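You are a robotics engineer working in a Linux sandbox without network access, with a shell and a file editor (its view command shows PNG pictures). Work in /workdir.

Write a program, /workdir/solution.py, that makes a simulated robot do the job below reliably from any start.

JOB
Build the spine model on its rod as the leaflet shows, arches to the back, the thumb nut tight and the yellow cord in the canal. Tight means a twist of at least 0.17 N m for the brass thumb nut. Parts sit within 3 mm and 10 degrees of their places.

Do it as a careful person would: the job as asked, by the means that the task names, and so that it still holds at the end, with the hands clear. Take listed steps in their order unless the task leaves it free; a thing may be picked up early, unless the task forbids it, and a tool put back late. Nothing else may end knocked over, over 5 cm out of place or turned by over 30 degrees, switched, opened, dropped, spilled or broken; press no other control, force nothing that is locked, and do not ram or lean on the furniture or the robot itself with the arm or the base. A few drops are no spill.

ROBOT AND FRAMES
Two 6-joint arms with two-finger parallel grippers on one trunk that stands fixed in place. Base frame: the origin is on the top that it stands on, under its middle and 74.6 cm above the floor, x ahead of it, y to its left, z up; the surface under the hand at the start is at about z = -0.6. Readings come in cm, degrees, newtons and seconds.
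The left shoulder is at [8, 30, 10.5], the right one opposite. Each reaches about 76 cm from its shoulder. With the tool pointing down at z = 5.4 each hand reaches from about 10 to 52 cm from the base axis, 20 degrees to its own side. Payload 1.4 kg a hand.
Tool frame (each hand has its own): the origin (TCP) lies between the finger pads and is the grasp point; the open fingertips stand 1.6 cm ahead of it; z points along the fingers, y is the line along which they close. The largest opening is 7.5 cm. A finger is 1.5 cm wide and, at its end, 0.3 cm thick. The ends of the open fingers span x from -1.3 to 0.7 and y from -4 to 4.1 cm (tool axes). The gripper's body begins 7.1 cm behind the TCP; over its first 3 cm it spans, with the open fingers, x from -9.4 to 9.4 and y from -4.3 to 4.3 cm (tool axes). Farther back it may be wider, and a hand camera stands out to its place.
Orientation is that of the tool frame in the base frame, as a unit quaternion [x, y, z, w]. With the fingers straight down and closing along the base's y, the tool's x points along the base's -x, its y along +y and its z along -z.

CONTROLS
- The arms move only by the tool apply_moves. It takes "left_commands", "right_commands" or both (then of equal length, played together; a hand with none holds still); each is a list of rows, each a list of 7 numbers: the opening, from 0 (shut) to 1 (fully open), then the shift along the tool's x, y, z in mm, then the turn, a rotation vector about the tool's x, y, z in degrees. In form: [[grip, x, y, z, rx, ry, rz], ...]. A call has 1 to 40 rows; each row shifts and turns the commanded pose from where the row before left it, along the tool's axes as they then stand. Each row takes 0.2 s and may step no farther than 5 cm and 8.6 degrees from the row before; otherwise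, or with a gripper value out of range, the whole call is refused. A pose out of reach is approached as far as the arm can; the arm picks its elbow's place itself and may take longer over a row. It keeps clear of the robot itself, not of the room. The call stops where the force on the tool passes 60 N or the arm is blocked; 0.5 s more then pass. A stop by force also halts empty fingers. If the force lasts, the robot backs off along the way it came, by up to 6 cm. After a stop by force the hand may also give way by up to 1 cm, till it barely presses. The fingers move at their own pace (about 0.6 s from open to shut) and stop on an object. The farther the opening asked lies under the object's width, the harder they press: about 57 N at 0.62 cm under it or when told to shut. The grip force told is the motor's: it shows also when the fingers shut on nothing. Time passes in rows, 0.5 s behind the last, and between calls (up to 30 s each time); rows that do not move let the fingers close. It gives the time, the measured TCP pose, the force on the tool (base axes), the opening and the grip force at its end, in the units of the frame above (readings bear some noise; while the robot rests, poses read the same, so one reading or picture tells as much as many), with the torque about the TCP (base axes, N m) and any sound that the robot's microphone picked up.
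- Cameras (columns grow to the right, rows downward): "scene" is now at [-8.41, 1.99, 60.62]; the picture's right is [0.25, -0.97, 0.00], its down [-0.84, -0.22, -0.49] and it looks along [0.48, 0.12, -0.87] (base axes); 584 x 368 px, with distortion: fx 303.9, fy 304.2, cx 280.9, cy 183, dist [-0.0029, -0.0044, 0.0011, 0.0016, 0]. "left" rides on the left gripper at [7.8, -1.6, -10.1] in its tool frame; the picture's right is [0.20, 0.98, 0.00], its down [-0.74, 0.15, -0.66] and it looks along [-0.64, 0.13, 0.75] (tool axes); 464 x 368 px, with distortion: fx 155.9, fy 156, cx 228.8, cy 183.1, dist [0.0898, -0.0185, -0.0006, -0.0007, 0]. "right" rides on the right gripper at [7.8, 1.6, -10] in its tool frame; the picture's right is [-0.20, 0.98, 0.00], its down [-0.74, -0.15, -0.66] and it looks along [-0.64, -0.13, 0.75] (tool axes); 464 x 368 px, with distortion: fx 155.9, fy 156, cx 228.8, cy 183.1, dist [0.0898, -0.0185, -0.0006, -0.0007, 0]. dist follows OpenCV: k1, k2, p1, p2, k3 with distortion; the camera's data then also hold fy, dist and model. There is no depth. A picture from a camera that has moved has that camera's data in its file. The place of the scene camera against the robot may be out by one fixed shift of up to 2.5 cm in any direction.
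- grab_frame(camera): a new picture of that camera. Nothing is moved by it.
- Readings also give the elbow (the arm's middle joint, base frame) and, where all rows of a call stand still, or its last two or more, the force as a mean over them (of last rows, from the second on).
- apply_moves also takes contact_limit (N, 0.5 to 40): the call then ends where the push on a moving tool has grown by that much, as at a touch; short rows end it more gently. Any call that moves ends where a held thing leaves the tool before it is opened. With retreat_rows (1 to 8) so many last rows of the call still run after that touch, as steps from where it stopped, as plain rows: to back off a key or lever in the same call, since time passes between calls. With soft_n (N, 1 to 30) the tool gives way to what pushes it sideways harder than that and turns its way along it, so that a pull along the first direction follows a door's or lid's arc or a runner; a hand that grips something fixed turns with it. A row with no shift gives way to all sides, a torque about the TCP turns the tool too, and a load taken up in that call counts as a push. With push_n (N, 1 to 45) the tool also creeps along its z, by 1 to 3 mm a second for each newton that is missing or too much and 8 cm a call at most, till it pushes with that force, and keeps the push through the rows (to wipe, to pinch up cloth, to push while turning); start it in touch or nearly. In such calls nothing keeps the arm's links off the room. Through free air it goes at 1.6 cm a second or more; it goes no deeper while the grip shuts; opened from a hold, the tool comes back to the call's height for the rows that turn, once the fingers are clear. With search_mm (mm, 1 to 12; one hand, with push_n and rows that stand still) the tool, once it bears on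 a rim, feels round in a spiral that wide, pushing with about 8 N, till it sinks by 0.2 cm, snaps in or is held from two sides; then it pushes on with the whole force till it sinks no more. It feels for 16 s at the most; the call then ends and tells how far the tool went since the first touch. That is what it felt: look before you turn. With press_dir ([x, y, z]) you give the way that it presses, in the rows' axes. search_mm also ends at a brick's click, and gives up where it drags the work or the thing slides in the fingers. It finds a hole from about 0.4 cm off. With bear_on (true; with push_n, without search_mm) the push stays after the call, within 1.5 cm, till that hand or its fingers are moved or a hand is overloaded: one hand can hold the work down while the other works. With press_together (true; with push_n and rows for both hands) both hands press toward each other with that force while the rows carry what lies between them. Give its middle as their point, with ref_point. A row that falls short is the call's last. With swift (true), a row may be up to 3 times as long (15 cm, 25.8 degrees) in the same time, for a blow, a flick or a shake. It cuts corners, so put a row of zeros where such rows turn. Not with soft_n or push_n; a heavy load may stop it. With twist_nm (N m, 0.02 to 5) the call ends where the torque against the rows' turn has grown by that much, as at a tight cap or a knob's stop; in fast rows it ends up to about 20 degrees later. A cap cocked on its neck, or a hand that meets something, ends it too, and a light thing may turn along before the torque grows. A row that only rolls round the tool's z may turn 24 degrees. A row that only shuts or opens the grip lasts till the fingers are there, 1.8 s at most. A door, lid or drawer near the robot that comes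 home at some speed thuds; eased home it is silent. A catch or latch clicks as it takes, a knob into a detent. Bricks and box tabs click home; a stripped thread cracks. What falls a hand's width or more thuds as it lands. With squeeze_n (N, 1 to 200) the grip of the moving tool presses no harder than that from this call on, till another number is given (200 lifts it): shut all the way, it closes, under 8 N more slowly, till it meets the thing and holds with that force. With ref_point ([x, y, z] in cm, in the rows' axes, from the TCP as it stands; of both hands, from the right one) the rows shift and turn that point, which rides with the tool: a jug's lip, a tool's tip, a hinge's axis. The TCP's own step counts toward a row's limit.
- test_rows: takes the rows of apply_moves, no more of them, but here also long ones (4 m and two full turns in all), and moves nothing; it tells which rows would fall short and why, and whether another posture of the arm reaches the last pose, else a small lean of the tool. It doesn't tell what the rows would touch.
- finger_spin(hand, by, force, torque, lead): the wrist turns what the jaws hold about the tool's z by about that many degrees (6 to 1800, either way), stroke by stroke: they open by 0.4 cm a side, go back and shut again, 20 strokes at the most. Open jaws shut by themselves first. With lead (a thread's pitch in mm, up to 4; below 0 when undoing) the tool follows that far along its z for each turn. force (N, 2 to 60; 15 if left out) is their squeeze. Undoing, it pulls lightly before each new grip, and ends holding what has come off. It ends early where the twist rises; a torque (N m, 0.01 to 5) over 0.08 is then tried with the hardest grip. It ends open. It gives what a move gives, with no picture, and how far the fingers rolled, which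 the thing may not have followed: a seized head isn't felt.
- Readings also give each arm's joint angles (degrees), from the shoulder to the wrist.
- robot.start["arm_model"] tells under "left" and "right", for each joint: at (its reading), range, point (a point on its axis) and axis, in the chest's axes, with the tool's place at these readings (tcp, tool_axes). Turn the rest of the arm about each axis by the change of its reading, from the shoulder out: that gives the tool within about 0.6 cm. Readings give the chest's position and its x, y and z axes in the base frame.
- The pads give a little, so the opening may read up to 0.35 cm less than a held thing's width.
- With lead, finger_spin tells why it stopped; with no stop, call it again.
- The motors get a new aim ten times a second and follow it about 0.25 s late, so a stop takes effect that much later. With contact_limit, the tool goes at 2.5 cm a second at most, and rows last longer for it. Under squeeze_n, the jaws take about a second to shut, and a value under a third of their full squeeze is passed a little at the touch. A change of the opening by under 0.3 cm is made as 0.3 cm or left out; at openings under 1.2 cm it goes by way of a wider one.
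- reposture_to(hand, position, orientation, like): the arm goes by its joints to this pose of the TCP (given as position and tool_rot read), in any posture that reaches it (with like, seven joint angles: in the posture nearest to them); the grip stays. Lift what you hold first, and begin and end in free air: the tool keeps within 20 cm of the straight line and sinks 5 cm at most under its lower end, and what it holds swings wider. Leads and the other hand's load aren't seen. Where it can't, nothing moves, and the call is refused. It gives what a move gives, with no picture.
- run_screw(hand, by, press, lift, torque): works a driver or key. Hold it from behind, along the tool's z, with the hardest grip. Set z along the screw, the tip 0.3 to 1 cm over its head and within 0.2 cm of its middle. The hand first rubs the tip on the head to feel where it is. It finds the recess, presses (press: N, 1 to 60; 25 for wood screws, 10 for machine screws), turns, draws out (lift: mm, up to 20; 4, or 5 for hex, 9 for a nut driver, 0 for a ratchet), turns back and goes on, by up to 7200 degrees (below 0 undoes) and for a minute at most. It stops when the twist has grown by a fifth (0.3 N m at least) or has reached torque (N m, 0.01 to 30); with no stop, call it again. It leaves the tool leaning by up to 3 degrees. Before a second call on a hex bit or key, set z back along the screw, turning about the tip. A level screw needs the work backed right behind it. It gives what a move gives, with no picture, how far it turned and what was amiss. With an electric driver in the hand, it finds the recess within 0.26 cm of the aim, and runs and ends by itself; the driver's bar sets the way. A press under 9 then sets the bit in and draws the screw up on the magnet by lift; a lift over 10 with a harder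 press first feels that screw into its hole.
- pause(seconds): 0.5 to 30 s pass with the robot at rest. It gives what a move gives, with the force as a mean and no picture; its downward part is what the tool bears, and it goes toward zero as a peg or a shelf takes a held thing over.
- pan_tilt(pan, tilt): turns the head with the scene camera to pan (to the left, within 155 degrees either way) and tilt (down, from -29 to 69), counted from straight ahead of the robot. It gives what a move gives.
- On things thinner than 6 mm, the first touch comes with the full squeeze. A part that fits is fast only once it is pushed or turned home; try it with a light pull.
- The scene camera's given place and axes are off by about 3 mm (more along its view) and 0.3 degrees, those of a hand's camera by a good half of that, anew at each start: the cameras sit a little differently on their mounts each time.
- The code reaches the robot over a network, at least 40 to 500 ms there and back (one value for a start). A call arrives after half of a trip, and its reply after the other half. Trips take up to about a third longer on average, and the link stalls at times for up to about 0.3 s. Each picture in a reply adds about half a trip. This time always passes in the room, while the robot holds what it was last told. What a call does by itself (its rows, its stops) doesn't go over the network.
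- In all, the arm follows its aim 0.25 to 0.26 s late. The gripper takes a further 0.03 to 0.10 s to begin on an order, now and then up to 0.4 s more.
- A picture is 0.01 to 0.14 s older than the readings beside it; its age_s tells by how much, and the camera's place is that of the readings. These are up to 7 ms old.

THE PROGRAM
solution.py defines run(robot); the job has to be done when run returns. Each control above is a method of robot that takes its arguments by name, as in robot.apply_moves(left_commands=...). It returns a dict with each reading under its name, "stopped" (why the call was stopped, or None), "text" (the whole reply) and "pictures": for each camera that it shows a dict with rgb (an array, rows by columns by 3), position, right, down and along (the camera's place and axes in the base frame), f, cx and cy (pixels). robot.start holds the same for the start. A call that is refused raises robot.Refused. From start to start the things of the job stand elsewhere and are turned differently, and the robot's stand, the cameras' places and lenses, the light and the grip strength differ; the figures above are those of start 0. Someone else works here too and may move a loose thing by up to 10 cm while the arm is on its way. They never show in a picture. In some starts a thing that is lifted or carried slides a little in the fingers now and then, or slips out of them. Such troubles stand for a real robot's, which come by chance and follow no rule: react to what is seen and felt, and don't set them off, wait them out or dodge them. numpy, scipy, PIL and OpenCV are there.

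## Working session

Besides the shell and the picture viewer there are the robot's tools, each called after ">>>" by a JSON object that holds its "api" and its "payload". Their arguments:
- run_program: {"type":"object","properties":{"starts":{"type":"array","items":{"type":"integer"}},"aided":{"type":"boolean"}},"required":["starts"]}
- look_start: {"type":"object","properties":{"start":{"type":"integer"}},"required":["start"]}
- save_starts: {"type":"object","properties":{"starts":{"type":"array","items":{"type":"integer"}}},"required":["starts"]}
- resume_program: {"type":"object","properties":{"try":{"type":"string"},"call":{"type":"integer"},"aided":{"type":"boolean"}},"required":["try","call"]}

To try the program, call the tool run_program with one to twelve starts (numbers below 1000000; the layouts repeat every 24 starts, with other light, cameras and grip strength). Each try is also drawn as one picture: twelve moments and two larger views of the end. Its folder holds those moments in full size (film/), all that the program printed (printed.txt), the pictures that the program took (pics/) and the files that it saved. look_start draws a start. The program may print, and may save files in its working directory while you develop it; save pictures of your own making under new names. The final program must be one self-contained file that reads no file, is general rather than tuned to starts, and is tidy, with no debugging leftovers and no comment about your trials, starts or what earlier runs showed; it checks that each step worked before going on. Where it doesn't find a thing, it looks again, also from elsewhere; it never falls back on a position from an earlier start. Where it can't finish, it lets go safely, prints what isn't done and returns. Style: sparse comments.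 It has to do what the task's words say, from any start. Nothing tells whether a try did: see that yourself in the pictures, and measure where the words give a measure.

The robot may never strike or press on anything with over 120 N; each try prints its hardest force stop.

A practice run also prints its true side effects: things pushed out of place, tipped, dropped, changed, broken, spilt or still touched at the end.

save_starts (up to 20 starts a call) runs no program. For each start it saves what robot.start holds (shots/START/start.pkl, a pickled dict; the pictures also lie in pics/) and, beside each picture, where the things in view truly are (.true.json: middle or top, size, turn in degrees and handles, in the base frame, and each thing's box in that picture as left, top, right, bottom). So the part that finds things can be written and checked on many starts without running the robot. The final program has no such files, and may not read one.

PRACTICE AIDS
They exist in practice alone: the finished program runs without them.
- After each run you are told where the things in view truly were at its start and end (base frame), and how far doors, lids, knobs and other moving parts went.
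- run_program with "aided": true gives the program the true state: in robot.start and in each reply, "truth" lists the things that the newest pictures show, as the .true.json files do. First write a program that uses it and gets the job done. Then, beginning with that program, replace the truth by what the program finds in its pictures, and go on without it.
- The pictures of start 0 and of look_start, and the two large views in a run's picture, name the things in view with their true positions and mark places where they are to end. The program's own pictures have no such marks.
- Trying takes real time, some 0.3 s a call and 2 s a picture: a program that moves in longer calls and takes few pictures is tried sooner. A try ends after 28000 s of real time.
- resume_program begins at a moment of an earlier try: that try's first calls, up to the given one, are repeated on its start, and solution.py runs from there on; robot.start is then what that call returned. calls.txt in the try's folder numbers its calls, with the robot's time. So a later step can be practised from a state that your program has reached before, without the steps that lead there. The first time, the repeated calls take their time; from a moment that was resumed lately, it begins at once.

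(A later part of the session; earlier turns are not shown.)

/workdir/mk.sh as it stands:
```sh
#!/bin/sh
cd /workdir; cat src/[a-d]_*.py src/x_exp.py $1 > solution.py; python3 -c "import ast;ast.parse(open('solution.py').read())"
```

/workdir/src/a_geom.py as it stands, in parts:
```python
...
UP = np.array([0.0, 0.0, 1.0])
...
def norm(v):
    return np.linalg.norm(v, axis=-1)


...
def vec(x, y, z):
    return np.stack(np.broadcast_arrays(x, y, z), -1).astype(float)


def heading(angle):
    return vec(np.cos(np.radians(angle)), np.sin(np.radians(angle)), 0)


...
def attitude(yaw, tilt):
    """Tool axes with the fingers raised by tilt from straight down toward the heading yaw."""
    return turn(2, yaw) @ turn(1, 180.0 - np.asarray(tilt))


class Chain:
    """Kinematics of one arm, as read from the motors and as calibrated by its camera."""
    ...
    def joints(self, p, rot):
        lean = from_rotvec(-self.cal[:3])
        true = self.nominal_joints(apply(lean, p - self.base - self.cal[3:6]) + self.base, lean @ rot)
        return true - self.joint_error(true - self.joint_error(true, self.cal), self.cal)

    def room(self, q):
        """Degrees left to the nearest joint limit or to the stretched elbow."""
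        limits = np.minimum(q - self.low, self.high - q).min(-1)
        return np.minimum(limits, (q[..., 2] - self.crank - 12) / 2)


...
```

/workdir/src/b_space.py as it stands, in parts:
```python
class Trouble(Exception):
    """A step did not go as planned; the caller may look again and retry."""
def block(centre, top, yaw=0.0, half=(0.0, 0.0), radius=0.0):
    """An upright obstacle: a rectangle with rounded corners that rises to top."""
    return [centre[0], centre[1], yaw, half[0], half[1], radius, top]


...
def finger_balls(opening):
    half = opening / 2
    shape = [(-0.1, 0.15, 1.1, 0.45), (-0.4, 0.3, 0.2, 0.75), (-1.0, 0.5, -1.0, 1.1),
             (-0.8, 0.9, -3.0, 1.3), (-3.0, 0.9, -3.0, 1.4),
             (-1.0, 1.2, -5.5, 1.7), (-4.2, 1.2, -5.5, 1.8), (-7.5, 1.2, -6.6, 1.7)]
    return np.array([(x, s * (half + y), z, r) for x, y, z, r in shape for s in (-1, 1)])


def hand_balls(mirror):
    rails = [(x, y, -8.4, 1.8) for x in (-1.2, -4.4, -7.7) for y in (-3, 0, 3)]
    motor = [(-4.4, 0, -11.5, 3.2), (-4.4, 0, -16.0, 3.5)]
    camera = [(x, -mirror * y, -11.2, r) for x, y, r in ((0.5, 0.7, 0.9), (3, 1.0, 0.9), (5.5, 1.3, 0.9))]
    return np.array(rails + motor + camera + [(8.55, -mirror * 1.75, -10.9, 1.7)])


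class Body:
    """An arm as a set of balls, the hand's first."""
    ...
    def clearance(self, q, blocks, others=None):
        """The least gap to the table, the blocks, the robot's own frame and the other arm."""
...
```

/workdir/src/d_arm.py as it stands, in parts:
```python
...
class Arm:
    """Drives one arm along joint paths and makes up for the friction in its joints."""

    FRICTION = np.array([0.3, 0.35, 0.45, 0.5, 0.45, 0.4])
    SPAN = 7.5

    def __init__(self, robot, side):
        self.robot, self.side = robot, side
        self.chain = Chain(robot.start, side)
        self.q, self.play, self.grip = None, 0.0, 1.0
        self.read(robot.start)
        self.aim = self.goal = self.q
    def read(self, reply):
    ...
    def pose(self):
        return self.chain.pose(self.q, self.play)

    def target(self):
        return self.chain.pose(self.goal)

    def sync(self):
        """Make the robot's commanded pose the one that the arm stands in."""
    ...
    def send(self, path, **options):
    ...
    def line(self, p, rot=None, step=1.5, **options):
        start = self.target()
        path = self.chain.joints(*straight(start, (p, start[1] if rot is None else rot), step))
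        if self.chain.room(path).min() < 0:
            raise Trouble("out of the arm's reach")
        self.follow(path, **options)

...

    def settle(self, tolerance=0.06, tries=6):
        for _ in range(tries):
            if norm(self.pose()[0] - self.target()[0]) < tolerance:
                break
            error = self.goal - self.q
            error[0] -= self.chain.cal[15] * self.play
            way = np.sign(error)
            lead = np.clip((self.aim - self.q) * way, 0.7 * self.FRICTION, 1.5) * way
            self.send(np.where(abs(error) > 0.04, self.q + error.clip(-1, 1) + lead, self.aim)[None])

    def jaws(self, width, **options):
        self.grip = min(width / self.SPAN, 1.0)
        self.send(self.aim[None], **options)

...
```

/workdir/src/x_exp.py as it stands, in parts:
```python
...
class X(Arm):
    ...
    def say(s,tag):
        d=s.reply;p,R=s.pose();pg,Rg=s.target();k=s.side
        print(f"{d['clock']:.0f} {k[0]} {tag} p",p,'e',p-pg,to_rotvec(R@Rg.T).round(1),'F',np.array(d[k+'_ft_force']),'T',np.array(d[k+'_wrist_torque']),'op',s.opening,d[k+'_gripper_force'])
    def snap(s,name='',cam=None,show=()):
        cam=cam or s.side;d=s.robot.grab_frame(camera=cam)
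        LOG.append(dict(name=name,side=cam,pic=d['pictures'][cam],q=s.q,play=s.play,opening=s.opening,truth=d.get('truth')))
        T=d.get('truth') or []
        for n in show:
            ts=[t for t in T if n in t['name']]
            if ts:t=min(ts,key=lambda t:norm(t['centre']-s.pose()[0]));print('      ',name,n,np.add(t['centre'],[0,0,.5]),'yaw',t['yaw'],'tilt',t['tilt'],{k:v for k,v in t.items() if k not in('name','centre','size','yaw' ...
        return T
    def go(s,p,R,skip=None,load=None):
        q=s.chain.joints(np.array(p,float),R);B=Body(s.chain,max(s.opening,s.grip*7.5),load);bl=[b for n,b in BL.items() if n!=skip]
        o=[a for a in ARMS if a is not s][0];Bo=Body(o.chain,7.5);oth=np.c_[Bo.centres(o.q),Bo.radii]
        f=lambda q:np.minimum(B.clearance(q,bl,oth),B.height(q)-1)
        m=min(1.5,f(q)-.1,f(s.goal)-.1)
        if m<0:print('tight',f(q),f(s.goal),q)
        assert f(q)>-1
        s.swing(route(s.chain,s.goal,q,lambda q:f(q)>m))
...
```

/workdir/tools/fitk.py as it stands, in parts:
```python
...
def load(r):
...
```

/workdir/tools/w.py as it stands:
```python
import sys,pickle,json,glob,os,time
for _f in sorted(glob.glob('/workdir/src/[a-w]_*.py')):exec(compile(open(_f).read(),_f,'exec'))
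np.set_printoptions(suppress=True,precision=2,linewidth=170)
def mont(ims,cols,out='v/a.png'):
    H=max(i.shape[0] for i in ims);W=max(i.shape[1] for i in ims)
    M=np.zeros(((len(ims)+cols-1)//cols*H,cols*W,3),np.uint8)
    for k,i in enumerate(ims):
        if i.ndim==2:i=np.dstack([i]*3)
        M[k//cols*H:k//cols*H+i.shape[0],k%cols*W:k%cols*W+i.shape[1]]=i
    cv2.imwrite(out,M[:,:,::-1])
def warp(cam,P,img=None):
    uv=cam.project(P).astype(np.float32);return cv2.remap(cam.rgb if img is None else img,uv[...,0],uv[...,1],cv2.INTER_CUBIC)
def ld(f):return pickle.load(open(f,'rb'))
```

View /workdir/v/a.png

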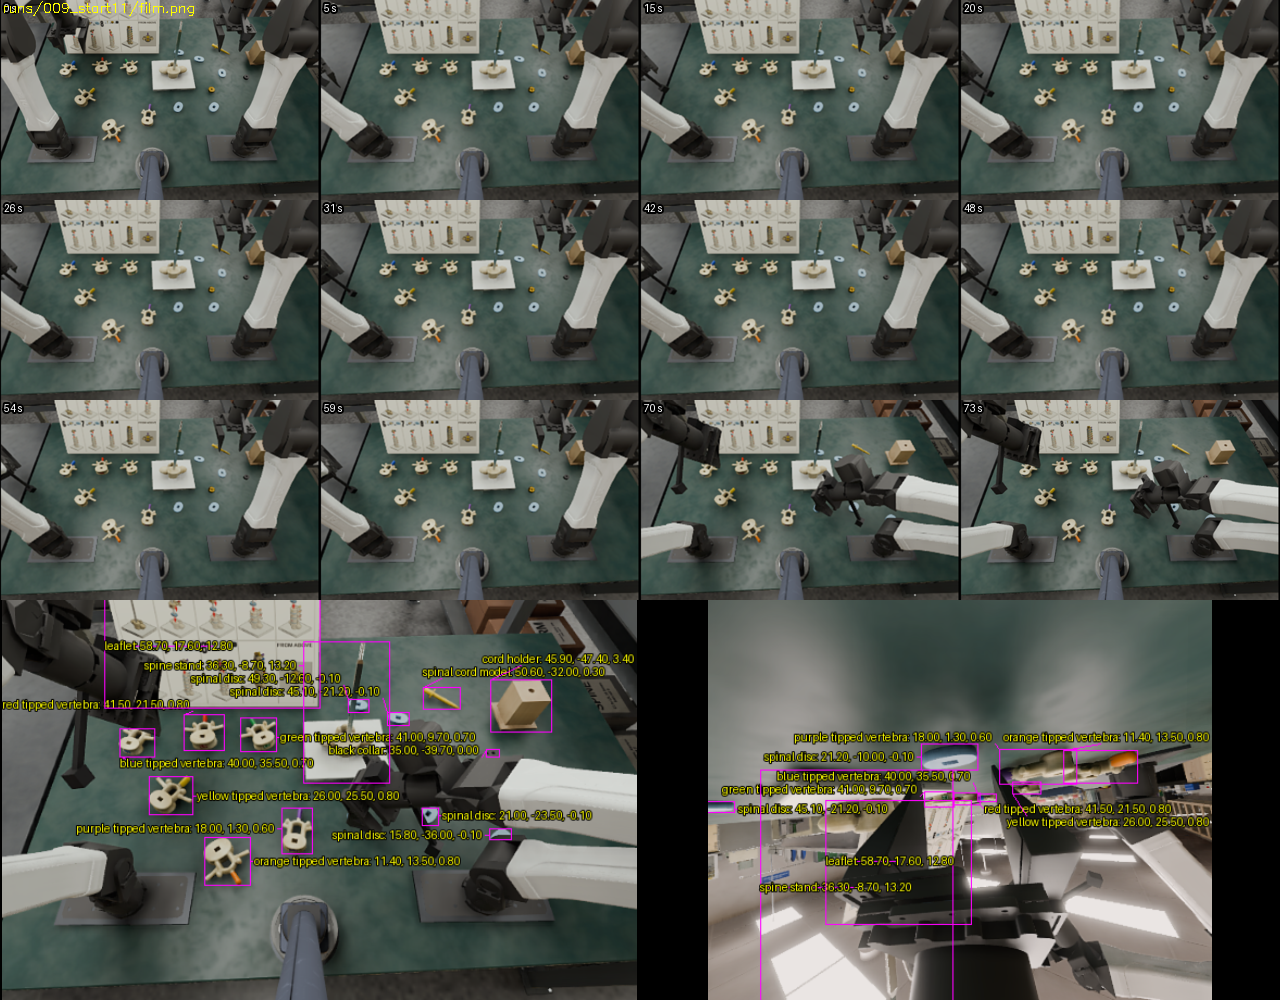

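```bash
cd /workdir
python3 - <<'E'
s=open('src/d_arm.py').read()
a=s.index('    def settle(');b=s.index('    def jaws(')
s=s[:a]+'''    def settle(self, tolerance=0.06, tries=5):
        way = np.zeros(6)
        for _ in range(tries):
            if norm(self.pose()[0] - self.target()[0]) < tolerance:
                break
            error = self.goal - self.q
            error[0] -= self.chain.cal[15] * self.play
            error = np.where(abs(error) > 0.04, error.clip(-1, 1), 0)
            self.send(np.where((error * way > 0) | (error == 0), self.aim + error,
                               self.q + error + 0.9 * self.FRICTION * np.sign(error))[None])
            way = np.where(error == 0, way, np.sign(error))

'''+s[b:]
open('src/d_arm.py','w').write(s)
s=open('src/b_space.py').read()
s=s.replace("(8.55, -mirror * 1.75, -10.9, 1.7)","(8.5, -mirror * 1.75, -11.0, 1.75)").replace("(-0.1, 0.15, 1.1, 0.45), (-0.4, 0.3, 0.2, 0.75)","(0.0, 0.0, 1.0, 0.7), (-0.3, 0.3, 0.0, 0.9)")
open('src/b_space.py','w').write(s)
E
cat > /tmp/a.py <<'E'
import sys;sys.path.insert(0,'tools')
from w import *
S=[]
for n in range(24):
    st=ld(f'shots/{n}/start.pkl');T=[t for c in('scene','left','right') for t in (lambda j:j if isinstance(j,list) else j['things'])(json.load(open(f'shots/{n}/pics/000_{c}.true.json')))]
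    s=[t for t in T if 'stand' in t['name']]
    if not s:continue
    s=s[0];c=np.array(s['centre']);ch=Chain(st,'left' if c[1]>0 else 'right');back=s['yaw']+90;rod=c*[1,1,0]-heading(back);B=Body(ch,5)
    out=f"{n} {c[:2]} {back} "
    for ti in (45,50,56,62):
        z=np.linspace(5.5,31,20);q=ch.joints(rod-heading(back)*.7+z[:,None]*UP,attitude(back+0*z,ti));out+=f" {ti}:{ch.room(q).min():.0f}/{B.clearance(q,[block((200,0),0)]).min():.0f}"
    out+=' | nut'
    for ti in (10,20,25,30,35,40,50):
        y=np.arange(-120,121,2.);q=ch.joints(rod-heading(y)*.5+28.3*UP,attitude(y,ti));ok=ch.room(q)>2;out+=f" {ti}:{ok.sum()*2}"
    print(out)
E
python3 /tmp/a.py
```

```text
4 [35.7 20.8] 0.0  45:17/6 50:24/4 56:19/3 62:13/1 | nut 10:0 20:0 25:0 30:56 35:78 40:94 50:106
7 [ 38.6 -18.5] 6.0  45:20/6 50:27/4 56:24/3 62:18/1 | nut 10:0 20:0 25:0 30:54 35:80 40:94 50:110
12 [33.9 21.6] 4.0  45:14/6 50:20/4 56:17/3 62:12/1 | nut 10:0 20:0 25:0 30:54 35:78 40:90 50:104
14 [ 38.5 -17.7] 7.0  45:20/6 50:27/4 56:24/3 62:18/1 | nut 10:0 20:0 25:0 30:52 35:80 40:94 50:112
16 [33.6 15.9] -3.0  45:14/6 50:20/4 56:21/3 62:16/1 | nut 10:0 20:0 25:0 30:56 35:78 40:94 50:106
18 [ 36.4 -18.7] -4.0  45:15/6 50:21/4 56:24/3 62:18/1 | nut 10:0 20:0 25:0 30:56 35:80 40:92 50:108
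20 [ 35.6 -12. ] 10.0  45:17/6 50:24/4 56:26/3 62:21/1 | nut 10:0 20:0 25:0 30:54 35:78 40:94 50:110
21 [35.4 20.1] 0.0  45:17/6 50:23/4 56:19/3 62:14/1 | nut 10:0 20:0 25:0 30:56 35:80 40:92 50:106
```

```bash
cd /workdir && cat >> src/x_exp.py <<'E'
ROD=vec(35.3,-8.72,0);TIP=np.array([.7,0,1.6])
def pick(A,c,yaw,tilt,w,lift=0.1,sq=25,show=()):
    T=attitude(yaw,tilt);c=vec(*c[:2],0);tip=T@TIP;g=c+UP*(lift-tip[2])-tip*[1,1,0]*(tilt>20)
    A.jaws(w+1.6);A.go(g+UP*4,T);A.line(g+UP*.8);A.settle();A.say('low');A.line(g);A.jaws(0,squeeze_n=sq);A.say('shut');A.snap('shut',show=show)
    p,Q=A.pose();off=Q.T@(c-p);A.line(g+UP*5);A.snap('up',show=show);return off
def put(A,off,c,yaw,tilt,w,show=()):
    T=attitude(yaw,tilt);g=vec(*c[:2],0)-T@off;A.go(g+UP*5,T);A.line(g+UP*.5);A.settle();A.line(g);A.jaws(w+1.6);A.line(g+UP*5);return A.snap('put',show=show)
def thread(R,off,t0,t1,zs,show):
    T=attitude(2,t0);at=lambda z,T:ROD+UP*z-T@off
    R.go(at(30,T)-heading(2)*4,T);R.line(at(30,T));R.line(at(27.8,T));R.say('over');R.settle();R.say('over');R.snap('over',show=show)
    R.line(at(26,T),step=.4);R.say('on');R.snap('on',show=show)
    if R.pose()[0][2]-R.target()[0][2]>.5:raise Trouble('missed')
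    T=attitude(2,t1);R.line(at(25,T),T);R.say('pivot')
    for z in zs:
        R.line(at(z,T),step=.8);R.say('z%g'%z);R.snap('slide',show=show)
        if R.pose()[0][2]-R.target()[0][2]>1:break
E
cat > e7.py <<'E'
def main(robot,L,R):
    L.sync();R.sync();L.line(vec(33,30,16))
    L.go([30,12,22],attitude(-50,45))
    off=pick(R,[45.1,-21.2],-15,48,4.4,show=['disc'])
    thread(R,off,48,55,(23,20,17,14,11,8,6,5.3),['disc','stand'])
    L.snap('side')
    R.jaws(6);R.snap('open',show=['disc','stand']);R.line(R.target()[0]+[-5,0,3]);R.snap('away',show=['disc','stand'])
    c=vec(18,1.3,0)-heading(-8)*2.85
    off=pick(R,c,-8,0,4.1,lift=.4,show=['purple']);put(R,off,[23,3],70,0,4.1,show=['purple'])
    off=pick(R,[23,3],70,53,4.1,lift=1,show=['purple'])
    thread(R,off,53,54,(23.5,22,20,17,14,11,8,6.7,6.1),['purple','stand'])
    L.snap('side')
    R.jaws(6);R.snap('open',show=['purple','stand']);R.line(R.target()[0]+[-5,0,3]);R.snap('away',show=['purple','stand'])
E
./mk.sh e7.py
```

```text
(no output)
```

>>> {"api": "run_program", "payload": {"starts": [11], "aided": true}}

```text
start 11: the program ran to its end; ended at 28 s after 25 calls; force stops 0; side effects: spine disc1 is still touched; picture: runs/010_start11/film.png
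truly, at the start (base frame, cm): spinal disc middle [21.2, -10.0, -0.1], turned -29.0 degrees; red tipped vertebra middle [41.5, 21.5, 0.8], turned -84.0 degrees; spinal disc middle [45.1, -21.2, -0.1], turned 75.0 degrees; orange tipped vertebra middle [11.4, 13.5, 0.8], turned 126.0 degrees; yellow tipped vertebra middle [26.0, 25.5, 0.8], turned -125.0 degrees; spinal disc middle [37.2, -29.9, -0.1], turned -5.0 degrees; green tipped vertebra middle [41.0, 9.7, 0.7], turned -63.0 degrees; spinal disc middle [21.0, -23.5, -0.1], turned -42.0 degrees; blue tipped vertebra middle [40.0, 35.5, 0.7], turned -109.0 degrees; spinal disc middle [49.3, -12.6, -0.1], turned 71.0 degrees; purple tipped vertebra middle [18.0, 1.3, 0.6], turned -98.0 degrees; black collar middle [35.0, -39.7, 0.0], turned -14.0 degrees; spinal cord model middle [50.6, -32.0, 0.3], turned 148.0 degrees; brass thumb nut middle [28.6, -23.8, 0.2], turned -179.0 degrees; cord holder middle [45.9, -47.4, 3.4], turned -88.0 degrees; leaflet middle [58.7, 17.6, 12.8], turned -91.0 degrees
truly, at the end (base frame, cm): spinal disc middle [21.2, -10.0, -0.1], turned -29.0 degrees; red tipped vertebra middle [41.5, 21.5, 0.8], turned -84.0 degrees; spinal disc middle [35.7, -8.3, 27.3], turned 92.0 degrees; orange tipped vertebra middle [11.4, 13.5, 0.8], turned 126.0 degrees; spinal disc middle [15.8, -36.0, -0.1], turned 131.0 degrees; yellow tipped vertebra middle [26.0, 25.5, 0.8], turned -125.0 degrees; spinal disc middle [37.2, -29.9, -0.1], turned -5.0 degrees; green tipped vertebra middle [41.0, 9.7, 0.7], turned -63.0 degrees; spinal disc middle [21.0, -23.5, -0.1], turned -42.0 degrees; blue tipped vertebra middle [40.0, 35.5, 0.7], turned -109.0 degrees; spinal disc middle [49.3, -12.6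, -0.1], turned 71.0 degrees; purple tipped vertebra middle [18.0, 1.3, 0.6], turned -98.0 degrees; black collar middle [35.0, -39.7, 0.0], turned -14.0 degrees; spinal cord model middle [50.6, -32.0, 0.3], turned 148.0 degrees; brass thumb nut middle [28.6, -23.8, 0.2], turned -179.0 degrees; spine stand middle [36.3, -8.7, 13.2], turned -88.0 degrees
```

```bash
cd /workdir && cut -c1-200 runs/010_start11/printed.txt | grep -v '^ *$' | tr -s ' '
```

```text
13 r low p [ 44.41 -21.03 2.46] e [ 0.01 -0.02 -0.03] [-0.1 0. -0. ] F [-0.2 -0.8 0.3] T [0.04 0.03 0.01] op 6.0 0.1
15 r shut p [ 44.55 -20.89 1.92] e [0.15 0.12 0.23] [ 0.1 -0.1 0.2] F [0.9 0.7 4. ] T [0.09 0.41 0.06] op 4.33 24.3
 shut disc [ 45.2 -21. 0.4] yaw 75.0 tilt 0 {}
 up disc [ 44.8 -21.2 4.8] yaw 75.0 tilt 1 {}
22 r over p [34.73 -8.52 29.57] e [ 0.04 0.06 -0.15] [ 0.1 0.2 -0.1] F [ 0.2 1.3 -1.4] T [-0.02 0.02 -0.01] op 4.33 24.5
26 r over p [34.66 -8.57 29.76] e [-0.03 0.02 0.04] [ 0.1 -0. -0.1] F [-1.2 -2.5 -4.5] T [ 0.01 -0.01 0.04] op 4.33 23.9
 over disc [35.4 -8.5 28.2] yaw 92.0 tilt 0 {}
 over stand [36.3 -8.7 13.7] yaw -88.0 tilt 0 {}
28 r on p [34.9 -8.46 29.18] e [0.21 0.12 1.27] [ 2.1 -2.3 -0.3] F [1. 1.4 6.3] T [-0.08 0.05 0.06] op 4.33 24.3
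 on disc [35.7 -8.3 27.8] yaw 92.0 tilt 3 {}
 on stand [36.3 -8.7 13.7] yaw -88.0 tilt 0 {}
Traceback (most recent call last):
 File "solution.py", line 557, in run
 try:main(robot,*ARMS)
 ~~~~^^^^^^^^^^^^^
 File "solution.py", line 581, in main
 thread(R,off,48,55,(23,20,17,14,11,8,6,5.3),['disc','stand'])
 ~~~~~~^^^^^^^^^^^^^^^^^^^^^^^^^^^^^^^^^^^^^^^^^^^^^^^^^^^^^^^
 File "solution.py", line 572, in thread
 if R.pose()[0][2]-R.target()[0][2]>.5:raise Trouble('missed')
 ^^^^^^^^^^^^^^^^^^^^^^^
<run_path>.Trouble: missed
```

```bash
cd /workdir && cat >> src/x_exp.py <<'E'
def probe(R,off,t0,name,offs,depth=.7):
    T=attitude(2,t0);at=lambda z,d=(0,0):ROD+vec(*d,z)-T@off
    R.go(at(30)-heading(2)*4,T);R.line(at(30))
    for d in offs:
        R.line(at(28,d));R.line(at(27.55,d));R.settle(.04);p,Q=R.pose();h0=p+Q@off-ROD
        tr=R.snap();t=min([t for t in tr if name in t['name']],key=lambda t:norm(t['centre']-p));s=[t['centre'] for t in tr if 'stand' in t['name']]
        R.line(at(27.3-depth,d),step=.25);p,Q=R.pose();h=p+Q@off-ROD
        print(d,'hover',h0,'true',t['centre'],t['yaw'],t['tilt'],'end',h,'IN' if h[2]<27.3-depth+.3 else 'out',R.reply['right_ft_force'],s)
        R.line(at(27.8,d),step=.4)
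E
cat > e8.py <<'E'
def main(robot,L,R):
    L.sync();R.sync();L.line(vec(33,30,16))
    L.go([29,-3,32],attitude(-65,48))
    off=pick(R,[45.1,-21.2],-15,48,4.4,lift=.25,show=['disc'])
    probe(R,off,48,'disc',[(x,-.15) for x in (-.6,-.45,-.3,-.15,0,.15,.3)]+[(-.15,y) for y in (-.75,-.6,-.45,.15,.3,.45)])
    L.snap('side')
    global ROD
    ROD=ROD+[-.15,-.15,0]
    thread(R,off,48,55,(23,20,17,14,11,8,6,5.3),['disc','stand'])
    L.snap('side')
    R.jaws(6);R.snap('open',show=['disc','stand']);R.line(R.target()[0]+[-5,0,3]);R.snap('away',show=['disc','stand'])
    c=vec(18,1.3,0)-heading(-8)*2.85
    off=pick(R,c,-8,0,4.1,lift=.4,show=['purple']);put(R,off,[23,3],70,0,4.1,show=['purple'])
    off=pick(R,[23,3],70,53,4.1,lift=1,show=['purple'])
    probe(R,off,53,'purple',[(x,0) for x in (-.45,-.3,-.15,0,.15,.3,.45)]+[(0,y) for y in (-.6,-.45,-.3,.3,.45,.6)])
    L.snap('side')
    thread(R,off,53,54,(23.5,22,20,17,14,11,8,6.7,6.1),['purple','stand'])
    L.snap('side')
    R.jaws(6);R.snap('open',show=['purple','stand']);R.line(R.target()[0]+[-5,0,3]);R.snap('away',show=['purple','stand'])
E
./mk.sh e8.py; cat > pr.sh <<'E'
#!/bin/sh
cd /workdir; d=$(ls -d runs/* | tail -1); echo $d; cut -c1-${1:-200} $d/printed.txt | grep -v '^ *$' | grep -v '^ *[~^]*$' | tr -s ' '
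E
chmod +x pr.sh
```

```text
(no output)
```

>>> {"api": "run_program", "payload": {"starts": [11], "aided": true}}

```text
start 11: the program ran to its end; ended at 20 s after 17 calls; force stops 0; side effects: spine disc1 is still touched; picture: runs/011_start11/film.png
truly, at the start (base frame, cm): spinal disc middle [21.2, -10.0, -0.1], turned -29.0 degrees; red tipped vertebra middle [41.5, 21.5, 0.8], turned -84.0 degrees; spinal disc middle [45.1, -21.2, -0.1], turned 75.0 degrees; orange tipped vertebra middle [11.4, 13.5, 0.8], turned 126.0 degrees; yellow tipped vertebra middle [26.0, 25.5, 0.8], turned -125.0 degrees; spinal disc middle [37.2, -29.9, -0.1], turned -5.0 degrees; green tipped vertebra middle [41.0, 9.7, 0.7], turned -63.0 degrees; spinal disc middle [21.0, -23.5, -0.1], turned -42.0 degrees; blue tipped vertebra middle [40.0, 35.5, 0.7], turned -109.0 degrees; spinal disc middle [49.3, -12.6, -0.1], turned 71.0 degrees; purple tipped vertebra middle [18.0, 1.3, 0.6], turned -98.0 degrees; black collar middle [35.0, -39.7, 0.0], turned -14.0 degrees; spinal cord model middle [50.6, -32.0, 0.3], turned 148.0 degrees; brass thumb nut middle [28.6, -23.8, 0.2], turned -179.0 degrees; cord holder middle [45.9, -47.4, 3.4], turned -88.0 degrees; leaflet middle [58.7, 17.6, 12.8], turned -91.0 degrees
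truly, at the end (base frame, cm): spinal disc middle [21.2, -10.0, -0.1], turned -29.0 degrees; red tipped vertebra middle [41.5, 21.5, 0.8], turned -84.0 degrees; spinal disc middle [45.0, -21.1, 4.4], turned 75.0 degrees; orange tipped vertebra middle [11.4, 13.5, 0.8], turned 126.0 degrees; spinal disc middle [15.8, -36.0, -0.1], turned 131.0 degrees; yellow tipped vertebra middle [26.0, 25.5, 0.8], turned -125.0 degrees; spinal disc middle [37.2, -29.9, -0.1], turned -5.0 degrees; green tipped vertebra middle [41.0, 9.7, 0.7], turned -63.0 degrees; spinal disc middle [21.0, -23.5, -0.1], turned -42.0 degrees; blue tipped vertebra middle [40.0, 35.5, 0.7], turned -109.0 degrees; spinal disc middle [49.3, -12.6, -0.1], turned 71.0 degrees; purple tipped vertebra middle [18.0, 1.3, 0.6], turned -98.0 degrees; black collar middle [35.0, -39.7, 0.0], turned -14.0 degrees; spinal cord model middle [50.6, -32.0, 0.3], turned 148.0 degrees; brass thumb nut middle [28.6, -23.8, 0.2], turned -179.0 degrees; spine stand middle [36.3, -8.7, 13.2], turned -88.0 degrees
```

```bash
cd /workdir && ./pr.sh
```

```text
runs/011_start11
16 r low p [ 44.59 -21.01 2.75] e [0.19 0.01 0.11] [ 0. -0.1 -0.2] F [-0.2 -0.3 0.2] T [-0.03 0.04 -0.06] op 6.0 0.1
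18 r shut p [ 44.47 -20.74 1.97] e [0.07 0.27 0.13] [ 0.3 -0.4 0.4] F [-1.2 -0.8 2.1] T [0.02 0.24 0.06] op 4.33 25.0
 shut disc [ 45.2 -21. 0.4] yaw 75.0 tilt 0 {}
 up disc [ 45. -21.1 4.9] yaw 75.0 tilt 1 {}
tight -5.636763226649912 2.629446506500244 [ 54.8 -1.57 67.39 78. 125.02 42.17]
Traceback (most recent call last):
 File "solution.py", line 557, in run
 try:main(robot,*ARMS)
 File "solution.py", line 590, in main
 probe(R,off,48,'disc',[(x,-.15) for x in (-.6,-.45,-.3,-.15,0,.15,.3)]+[(-.15,y) for y in (-.75,-.6,-.45,.15,.3,.45)])
 File "solution.py", line 579, in probe
 R.go(at(30)-heading(2)*4,T);R.line(at(30))
 File "solution.py", line 550, in go
 assert f(q)>-1
AssertionError
```

```bash
cd /workdir && cat > /tmp/a.py <<'E'
import sys;sys.path.insert(0,'tools')
from w import *
for r,sl in (('011',slice(4,12)),('010',slice(-9,-1))):
  M=ld(f'runs/{r}_start11/M.pkl')
  for m in M[sl]:print(len(m[3]),'e',m[5]-m[4],'daim',m[3][-1]-m[2],'moved',m[4]-m[1],'lead',m[3][-1]-m[4])
  print()
E
python3 /tmp/a.py | tr -s ' '
```

```text
3 e [ 0.13 0.3 -0.02 -0.1 0.06 0.01] daim [-0.21 4.64 4.2 -8.08 -0.38 -0.32] moved [-0.26 3.63 4.13 -8. -0.02 0. ] lead [ 0.18 0.65 0.43 -0.6 0.1 0.06]
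1 e [-0.14 0.29 -0. -0.09 -0.15 0.01] daim [ 0.14 -0.03 0. 0.05 0.36 0. ] moved [ 0.28 0. -0.01 -0.01 0.21 -0. ] lead [ 0.04 0.61 0.45 -0.54 0.26 0.06]
1 e [ 0.16 -0.02 -0.21 0.51 0.15 0.01] daim [-0.37 0.29 0. -0.09 -0.81 0. ] moved [-0.3 0.31 0.2 -0.6 -0.3 0. ] lead [-0.03 0.59 0.24 -0.02 -0.25 0.06]
1 e [-0.1 -0.01 -0.12 0. 0.07 0.01] daim [ 0.37 0. -0.85 0.99 0.81 0. ] moved [ 0.25 -0. -0.09 0.51 0.08 0. ] lead [ 0.09 0.59 -0.53 0.45 0.48 0.06]
1 e [-0.05 -0. -0.09 -0.08 0.05 0.01] daim [ 0. 0. -0.12 0. 0.07 0. ] moved [-0.05 -0.01 -0.03 0.08 0.02 -0. ] lead [ 0.14 0.61 -0.62 0.37 0.53 0.06]
1 e [ 0.11 -0.19 0.45 -0.16 -0.13 -0.09] daim [ 0. 0. -0.09 -0.9 0.05 0. ] moved [-0.16 0.19 -0.54 0.08 0.18 0.11] lead [ 0.3 0.41 -0.16 -0.61 0.4 -0.04]
1 e [-0.16 0.38 -0.06 0.17 0.26 0.12] daim [ 0.12 0.9 1.98 -2.11 -0.97 -0.37] moved [ 0.28 0.58 1.43 -2.38 -0.39 -0.21] lead [ 0.14 0.73 0.39 -0.33 -0.19 -0.21]
1 e [-0.32 0.15 -0.04 0.38 0.26 0.02] daim [0. 0. 0. 0. 0. 0.] moved [ 0.17 0.23 -0.01 -0.21 0.01 0.1 ] lead [-0.02 0.5 0.41 -0.12 -0.19 -0.31]

11 e [-0.27 0.25 0.03 -0.48 0. -0.02] daim [ 33.38 -2.73 -58.9 70.04 9.38 15.36] moved [ 33.19 -3.76 -59.28 70.31 9.79 14.9 ] lead [ 0.03 0.6 -0.42 0.02 -0.45 0.38]
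3 e [ 0.13 -0.5 1.01 -0.7 0.19 -0.21] daim [-7.11 4.36 -3.58 -5.4 -3.81 -7.18] moved [-6.91 5.11 -4.56 -4.17 -3.99 -6.19] lead [-0.17 -0.15 0.56 -1.2 -0.26 -0.61]
2 e [ 0.03 -0.08 -0.22 0.18 0.13 -0.16] daim [ 0.42 -3.93 10.19 -6.06 0.55 0.54] moved [ 0.14 -3.66 10.52 -6.95 0.08 -0. ] lead [ 0.1 -0.43 0.23 -0.32 0.2 -0.07]
1 e [-0.08 -0.1 -0.13 -0.11 0.14 -0.07] daim [ 0.21 0.03 -0.86 0.95 0.34 -0.45] moved [ 0.11 0.02 -0.09 0.3 -0.01 -0.1 ] lead [ 0.21 -0.42 -0.54 0.34 0.54 -0.43]
1 e [-0.16 -0.08 0.17 -0.02 -0.17 -0.06] daim [ 0. -0.1 -0.13 -0.9 0.14 -0.07] moved [ 0.08 -0.02 -0.31 -0.09 0.31 -0. ] lead [ 0.12 -0.5 -0.37 -0.47 0.37 -0.49]
1 e [-0.01 -0.01 0.06 0.18 0.21 0.24] daim [-0.47 -0.08 0.94 0. -0.95 -0.06] moved [-0.15 -0.07 0.12 -0.2 -0.38 -0.3 ] lead [-0.2 -0.5 0.46 -0.27 -0.2 -0.25]
1 e [ 0.03 0.01 -0.1 -0.08 -0.37 -0.27] daim [0. 0. 0.06 0.9 0.81 0.85] moved [-0.04 -0.02 0.16 0.27 0.58 0.51] lead [-0.16 -0.49 0.36 0.37 0.04 0.09]
1 e [-0.1 -0. 0.09 -0.08 -0.06 -0.17] daim [ 0. 0. -0.87 -0.9 -0.81 -0.72] moved [ 0.12 0.01 -0.19 0. -0.31 -0.1 ] lead [-0.28 -0.5 -0.31 -0.53 -0.46 -0.53]
```

```bash
cd /workdir && cat > e9.py <<'E'
def main(robot,L,R):
    L.sync();R.sync();rng=np.random.default_rng(0)
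    R.go([33,-16,30],attitude(2,48));q0=R.goal.copy();R.send(np.array([q0]*3));MOV.clear()
    for d in np.r_[np.arange(0,1.2,.1),np.arange(1.2,-1.2,-.1),np.arange(-1.2,1.2,.3),np.arange(1.2,-1.3,-.6)]:R.send((q0+d)[None])
    for k in range(24):
        g=q0+rng.uniform(-1,1,6);n=(4,6,10)[k%3];amp=np.linspace(1.6,.4,n)[:,None]*np.array([.2,.55,.5,.45,.35,.35])*(-1)**np.arange(n)[:,None]
        if k>=12:amp=np.repeat(amp,2,0)
        R.goal=g;R.send(np.vstack([g+amp,g]));print(k,n,R.q-g,R.pose()[0]-R.target()[0])
    for k in range(16):
        R.send(np.array([q0+rng.uniform(-2,2,6)]*(1+k%2*2)))
E
./mk.sh e9.py
```

```text
(no output)
```

>>> {"api": "run_program", "payload": {"starts": [11,35], "aided": true}}

```text
start 11: the program ran to its end; ended at 129 s after 93 calls; force stops 0; side effects: none; picture: runs/012_start11/film.png
truly, at the start (base frame, cm): spinal disc middle [21.2, -10.0, -0.1], turned -29.0 degrees; red tipped vertebra middle [41.5, 21.5, 0.8], turned -84.0 degrees; spinal disc middle [45.1, -21.2, -0.1], turned 75.0 degrees; orange tipped vertebra middle [11.4, 13.5, 0.8], turned 126.0 degrees; yellow tipped vertebra middle [26.0, 25.5, 0.8], turned -125.0 degrees; spinal disc middle [37.2, -29.9, -0.1], turned -5.0 degrees; green tipped vertebra middle [41.0, 9.7, 0.7], turned -63.0 degrees; spinal disc middle [21.0, -23.5, -0.1], turned -42.0 degrees; blue tipped vertebra middle [40.0, 35.5, 0.7], turned -109.0 degrees; spinal disc middle [49.3, -12.6, -0.1], turned 71.0 degrees; purple tipped vertebra middle [18.0, 1.3, 0.6], turned -98.0 degrees; black collar middle [35.0, -39.7, 0.0], turned -14.0 degrees; spinal cord model middle [50.6, -32.0, 0.3], turned 148.0 degrees; brass thumb nut middle [28.6, -23.8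, 0.2], turned -179.0 degrees; cord holder middle [45.9, -47.4, 3.4], turned -88.0 degrees; leaflet middle [58.7, 17.6, 12.8], turned -91.0 degrees
truly, at the end (base frame, cm): spinal disc middle [21.2, -10.0, -0.1], turned -29.0 degrees; red tipped vertebra middle [41.5, 21.5, 0.8], turned -84.0 degrees; spinal disc middle [45.1, -21.2, -0.1], turned 75.0 degrees; orange tipped vertebra middle [11.4, 13.5, 0.8], turned 126.0 degrees; spinal disc middle [15.8, -36.0, -0.1], turned 131.0 degrees; yellow tipped vertebra middle [26.0, 25.5, 0.8], turned -125.0 degrees; spinal disc middle [37.2, -29.9, -0.1], turned -5.0 degrees; green tipped vertebra middle [41.0, 9.7, 0.7], turned -63.0 degrees; spinal disc middle [21.0, -23.5, -0.1], turned -42.0 degrees; blue tipped vertebra middle [40.0, 35.5, 0.7], turned -109.0 degrees; spinal disc middle [49.3, -12.6, -0.1], turned 71.0 degrees; purple tipped vertebra middle [18.0, 1.3, 0.6], turned -98.0 degrees; black collar middle [35.0, -39.7, 0.0], turned -14.0 degrees; spinal cord model middle [50.6, -32.0, 0.3], turned 148.0 degrees; brass thumb nut middle [28.6, -23.8, 0.2], turned -179.0 degrees; leaflet middle [58.7, 17.6, 12.8], turned -91.0 degrees

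start 35: the program ran to its end; ended at 128 s after 93 calls; force stops 0; side effects: none; picture: runs/012_start35/film.png
truly, at the start (base frame, cm): spinal disc middle [21.2, -10.0, -0.1], turned -29.0 degrees; red tipped vertebra middle [41.5, 21.5, 0.8], turned -84.0 degrees; spinal disc middle [45.1, -21.2, -0.1], turned 75.0 degrees; orange tipped vertebra middle [11.4, 13.5, 0.8], turned 126.0 degrees; yellow tipped vertebra middle [26.0, 25.5, 0.8], turned -125.0 degrees; spinal disc middle [37.2, -29.9, -0.1], turned -5.0 degrees; green tipped vertebra middle [41.0, 9.7, 0.7], turned -63.0 degrees; spinal disc middle [21.0, -23.5, -0.1], turned -42.0 degrees; blue tipped vertebra middle [40.0, 35.5, 0.7], turned -109.0 degrees; spinal disc middle [49.3, -12.6, -0.1], turned 71.0 degrees; purple tipped vertebra middle [18.0, 1.3, 0.6], turned -98.0 degrees; black collar middle [35.0, -39.7, 0.0], turned -14.0 degrees; spinal cord model middle [50.5, -32.2, 0.3], turned 148.0 degrees; brass thumb nut middle [28.6, -23.8, 0.2], turned -179.0 degrees; cord holder middle [45.9, -47.4, 3.4], turned -88.0 degrees; leaflet middle [58.7, 17.6, 12.8], turned -91.0 degrees
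truly, at the end (base frame, cm): spinal disc middle [21.2, -10.0, -0.1], turned -29.0 degrees; red tipped vertebra middle [41.5, 21.5, 0.8], turned -84.0 degrees; spinal disc middle [45.1, -21.2, -0.1], turned 75.0 degrees; orange tipped vertebra middle [11.4, 13.5, 0.8], turned 126.0 degrees; spinal disc middle [15.8, -36.0, -0.1], turned 131.0 degrees; yellow tipped vertebra middle [26.0, 25.5, 0.8], turned -125.0 degrees; spinal disc middle [37.2, -29.9, -0.1], turned -5.0 degrees; green tipped vertebra middle [41.0, 9.7, 0.7], turned -63.0 degrees; spinal disc middle [21.0, -23.5, -0.1], turned -42.0 degrees; blue tipped vertebra middle [40.0, 35.5, 0.7], turned -109.0 degrees; spinal disc middle [49.3, -12.6, -0.1], turned 71.0 degrees; purple tipped vertebra middle [18.0, 1.3, 0.6], turned -98.0 degrees; black collar middle [35.0, -39.7, 0.0], turned -14.0 degrees; spinal cord model middle [50.5, -32.2, 0.3], turned 148.0 degrees; brass thumb nut middle [28.6, -23.8, 0.2], turned -179.0 degrees; leaflet middle [58.7, 17.6, 12.8], turned -91.0 degrees
```

```bash
cd /workdir && ./pr.sh; cat > /tmp/a.py <<'E'
import sys;sys.path.insert(0,'tools')
from w import *
ims=[]
for r in sorted(glob.glob('runs/012*')):
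  M=ld(r+'/M.pkl');q0=M[0][3][-1]
  for j in range(6):
    im=np.full((300,300,3),255,np.uint8);f=lambda a,b:(int(150+a*110),int(150-b*110))
    for k in np.arange(-1,1.1,.5):cv2.line(im,f(k,-2),f(k,2),(220,220,220));cv2.line(im,f(-2,k),f(2,k),(220,220,220))
    cv2.line(im,f(-2,-2),f(2,2),(180,180,180))
    P=[f(m[3][-1][j]-q0[j],m[4][j]-q0[j]) for m in M[:-40]]
    for i in range(len(P)-1):cv2.line(im,P[i],P[i+1],(0,0,255) if i<36 else (255,0,0));cv2.circle(im,P[i+1],2,(0,0,0),-1)
    ims.append(im)
  print(np.array([(m[3][-1]-m[4])*np.sign(m[4]-m[1])/(abs(m[4]-m[1])>.15) for m in M[-16:]]).T)
mont(ims,6)
E
python3 /tmp/a.py 2>/dev/null | tr -s ' '
```

```text
runs/012_start35
0 4 [-0.2 -0.02 0.13 0. -0.21 -0.3 ] [ 0.03 -0.11 -0.08]
1 6 [-0.13 0.01 0.23 -0.09 -0.12 0.01] [ 0.04 -0.06 -0.13]
2 10 [-0.07 0.04 0.09 0.12 0.01 -0.17] [ 0.01 -0.11 -0.09]
3 4 [-0.08 0.06 0.07 0.11 -0.2 -0.18] [-0.04 0.03 -0.11]
4 6 [-0.03 0.13 -0.15 0.12 -0.17 -0.18] [ 0.02 -0.01 -0.01]
5 10 [-0.01 0.12 -0.05 0.31 -0.03 -0. ] [-0.03 -0.07 -0.09]
6 4 [ 0.08 0.21 -0.46 0.33 -0.02 -0.03] [-0.04 0.09 0.1 ]
7 6 [-0.1 0.05 0.06 0.18 -0.15 -0.12] [-0.05 -0.02 -0.11]
8 10 [ 0.2 0.02 -0.34 0.39 0.07 0. ] [-0.13 0.06 0.11]
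9 4 [-0.03 0.11 -0.06 0.17 -0.03 0.01] [ 0.01 -0.05 -0.05]
10 6 [-0.16 0.21 -0.13 0.32 -0.07 -0.23] [ 0.03 -0.13 -0.1 ]
11 10 [ 0.09 0.2 -0.31 0.34 -0.05 -0.13] [-0.05 0.05 0.01]
12 4 [-0.02 0.21 0.03 0.3 -0.02 0.03] [-0.01 -0.07 -0.18]
13 6 [-0.21 0.07 -0.29 0.27 -0.25 -0.25] [ 0.01 -0.11 0.06]
14 10 [-0.05 0.2 -0.41 0.3 0.08 0.16] [0.01 0.01 0.09]
15 4 [-0.1 -0.16 0.22 0.06 0.06 0. ] [-0.02 -0.16 -0.06]
16 6 [ 0.06 -0.06 -0.05 0.32 0.27 0.05] [-0.1 -0.08 0.01]
17 10 [ 0.06 0.05 -0.13 0.36 0.04 -0.14] [-0.06 -0.09 -0.02]
18 4 [ 0.15 0.11 -0.32 0.4 0. 0.08] [-0.11 0.07 0.05]
19 6 [-0.06 0.32 -0.52 0.41 -0.06 0.09] [ 0.05 -0.03 0.06]
20 10 [-0.06 0.1 -0.32 0.25 0.02 -0.07] [-0.02 -0.01 0.09]
21 4 [-0.14 0.08 -0.4 0.38 -0.14 0.01] [-0.01 -0.11 0.11]
22 6 [ 0.04 0.15 -0.35 0.36 -0.11 -0.04] [-0.03 -0.02 0.05]
23 10 [-0.18 0.17 -0.28 0.37 0.04 -0.07] [ 0.04 -0.16 0.01]
[[ 0.1 0.57 0.25 0.32 0.16 -0. -inf 0.57 -0.36 -0.01 0.65 0.63 0.15 0.36 0.13 0.16]
 [ 0.53 0.34 0.46 0.23 0.37 -inf 0.63 0.45 0.32 0.69 0.2 -inf inf 0.43 0.36 0.53]
 [ 0.57 -0.17 0.51 -0.19 0.6 -0.01 0.42 0.59 0.48 0.57 0.67 -0. 0.76 0.4 inf 0.37]
 [ 0.68 -0.32 0.52 0.04 0.44 inf 0.67 0.82 0.55 0.7 0.26 -0.05 -inf inf 0.81 0.09]
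 [ 0.15 0.52 -inf 0.21 inf 0.39 0.12 0.62 0.67 0.38 inf 0.55 0.27 0.41 0.05 -0.05]
 [ 0.72 -0.09 0.27 0.15 0.57 0.4 0.43 -0.1 -0.21 0.71 0.28 0.72 0.59 0.24 0.26 0.36]]
[[ 0.01 0.22 0.51 -0.03 0.22 inf -inf -0. 0.25 0.35 0.04 0.26 0.56 0.04 0.26 0.08]
 [ 0.32 0.55 0.21 0.4 0.35 0.42 0.83 0.52 0.46 0.36 0.18 -inf 0.22 0.72 inf 0.32]
 [ 0.38 -0.08 0.44 -0.28 0.29 0.85 -0.03 0.69 0.58 0.07 0.67 -0.42 1.5 0.64 -inf 0.14]
 [ 0.42 -0.44 0.5 0.12 0.08 -inf 1.06 0.45 -inf 0.93 0.59 -0.48 -0.51 0.83 0.8 -0.13]
 [ 0.07 0.23 inf 0.06 inf 0.67 inf 0.03 0.11 0.47 0.02 0.47 0.53 0.15 inf -0.03]
 [ 0.6 -inf 0.4 0.13 0.38 0.47 0.56 0.38 0.47 0.64 0.36 0.54 0.41 -0.04 0.34 0.54]]
```

View /workdir/v/a.png

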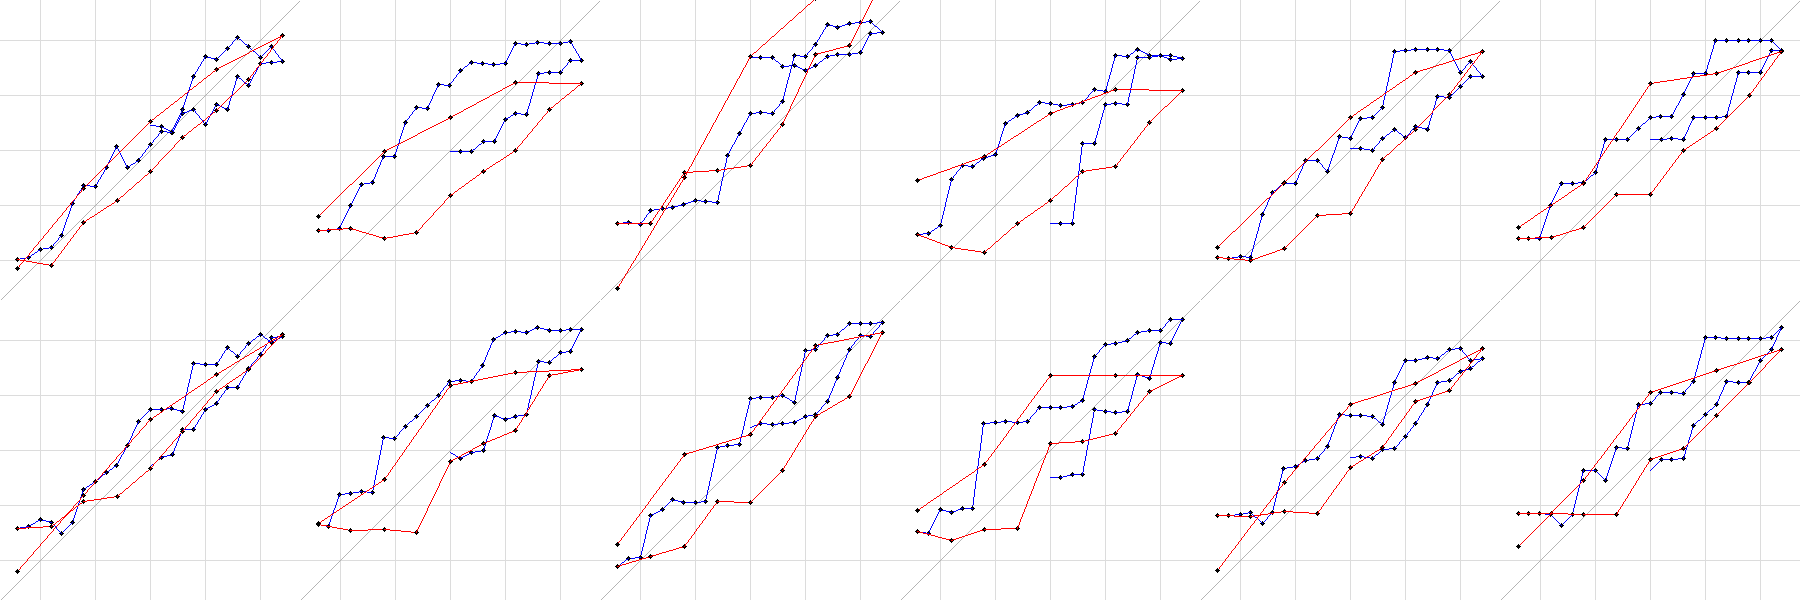

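```bash
cd /workdir && sed -i 's/FRICTION = np.array(\[0.3, 0.35, 0.45, 0.5, 0.45, 0.4\])/FRICTION = np.array([0.2, 0.42, 0.4, 0.42, 0.3, 0.36])/' src/d_arm.py && cat >> src/x_exp.py <<'E'
def search(R,off,t0,name,offs,**kw):
    T=attitude(2,t0);at=lambda z,d=(0,0):ROD+vec(*d,z)-T@off
    for d in offs:
        R.line(at(28.5,d));R.line(at(27.5,d));p,Q=R.pose();h0=p+Q@off-ROD;t0=R.reply['clock']
        R.send(R.aim[None],press_dir=(-R.chain.pose(R.aim)[1][2]).tolist(),**kw);p,Q=R.pose();h=p+Q@off-ROD
        tr=R.snap();t=min([t for t in tr if name in t['name']],key=lambda t:norm(t['centre']-p));s=[(t['centre'],t['tilt']) for t in tr if 'stand' in t['name']]
        print(d,'hover',h0,'end',h,'true',t['centre'],t['yaw'],t['tilt'],R.reply['right_ft_force'],s,'dt',round(R.reply['clock']-t0,1))
        R.aim=R.goal=R.q;R.line(p+UP*(29-h[2]),step=.8);R.say('lifted');R.sync()
E
python3 - <<'E'
s=open('e8.py').read()
s=s.replace("L.go([29,-3,32],attitude(-65,48))","L.go([32,14,33],attitude(-50,45))")
s=s.replace("    ROD=ROD+[-.15,-.15,0]\n","    ROD=ROD+[-.15,-.15,0]\n    search(R,off,48,'disc',[(.35,0),(-.35,.2),(0,-.55)],push_n=5,search_mm=6)\n")
s=s.replace("    thread(R,off,53","    search(R,off,53,'purple',[(.35,0),(-.35,.2)],push_n=3,search_mm=6)\n    thread(R,off,53")
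open('e8.py','w').write(s)
E
./mk.sh e8.py
```

```text
(no output)
```

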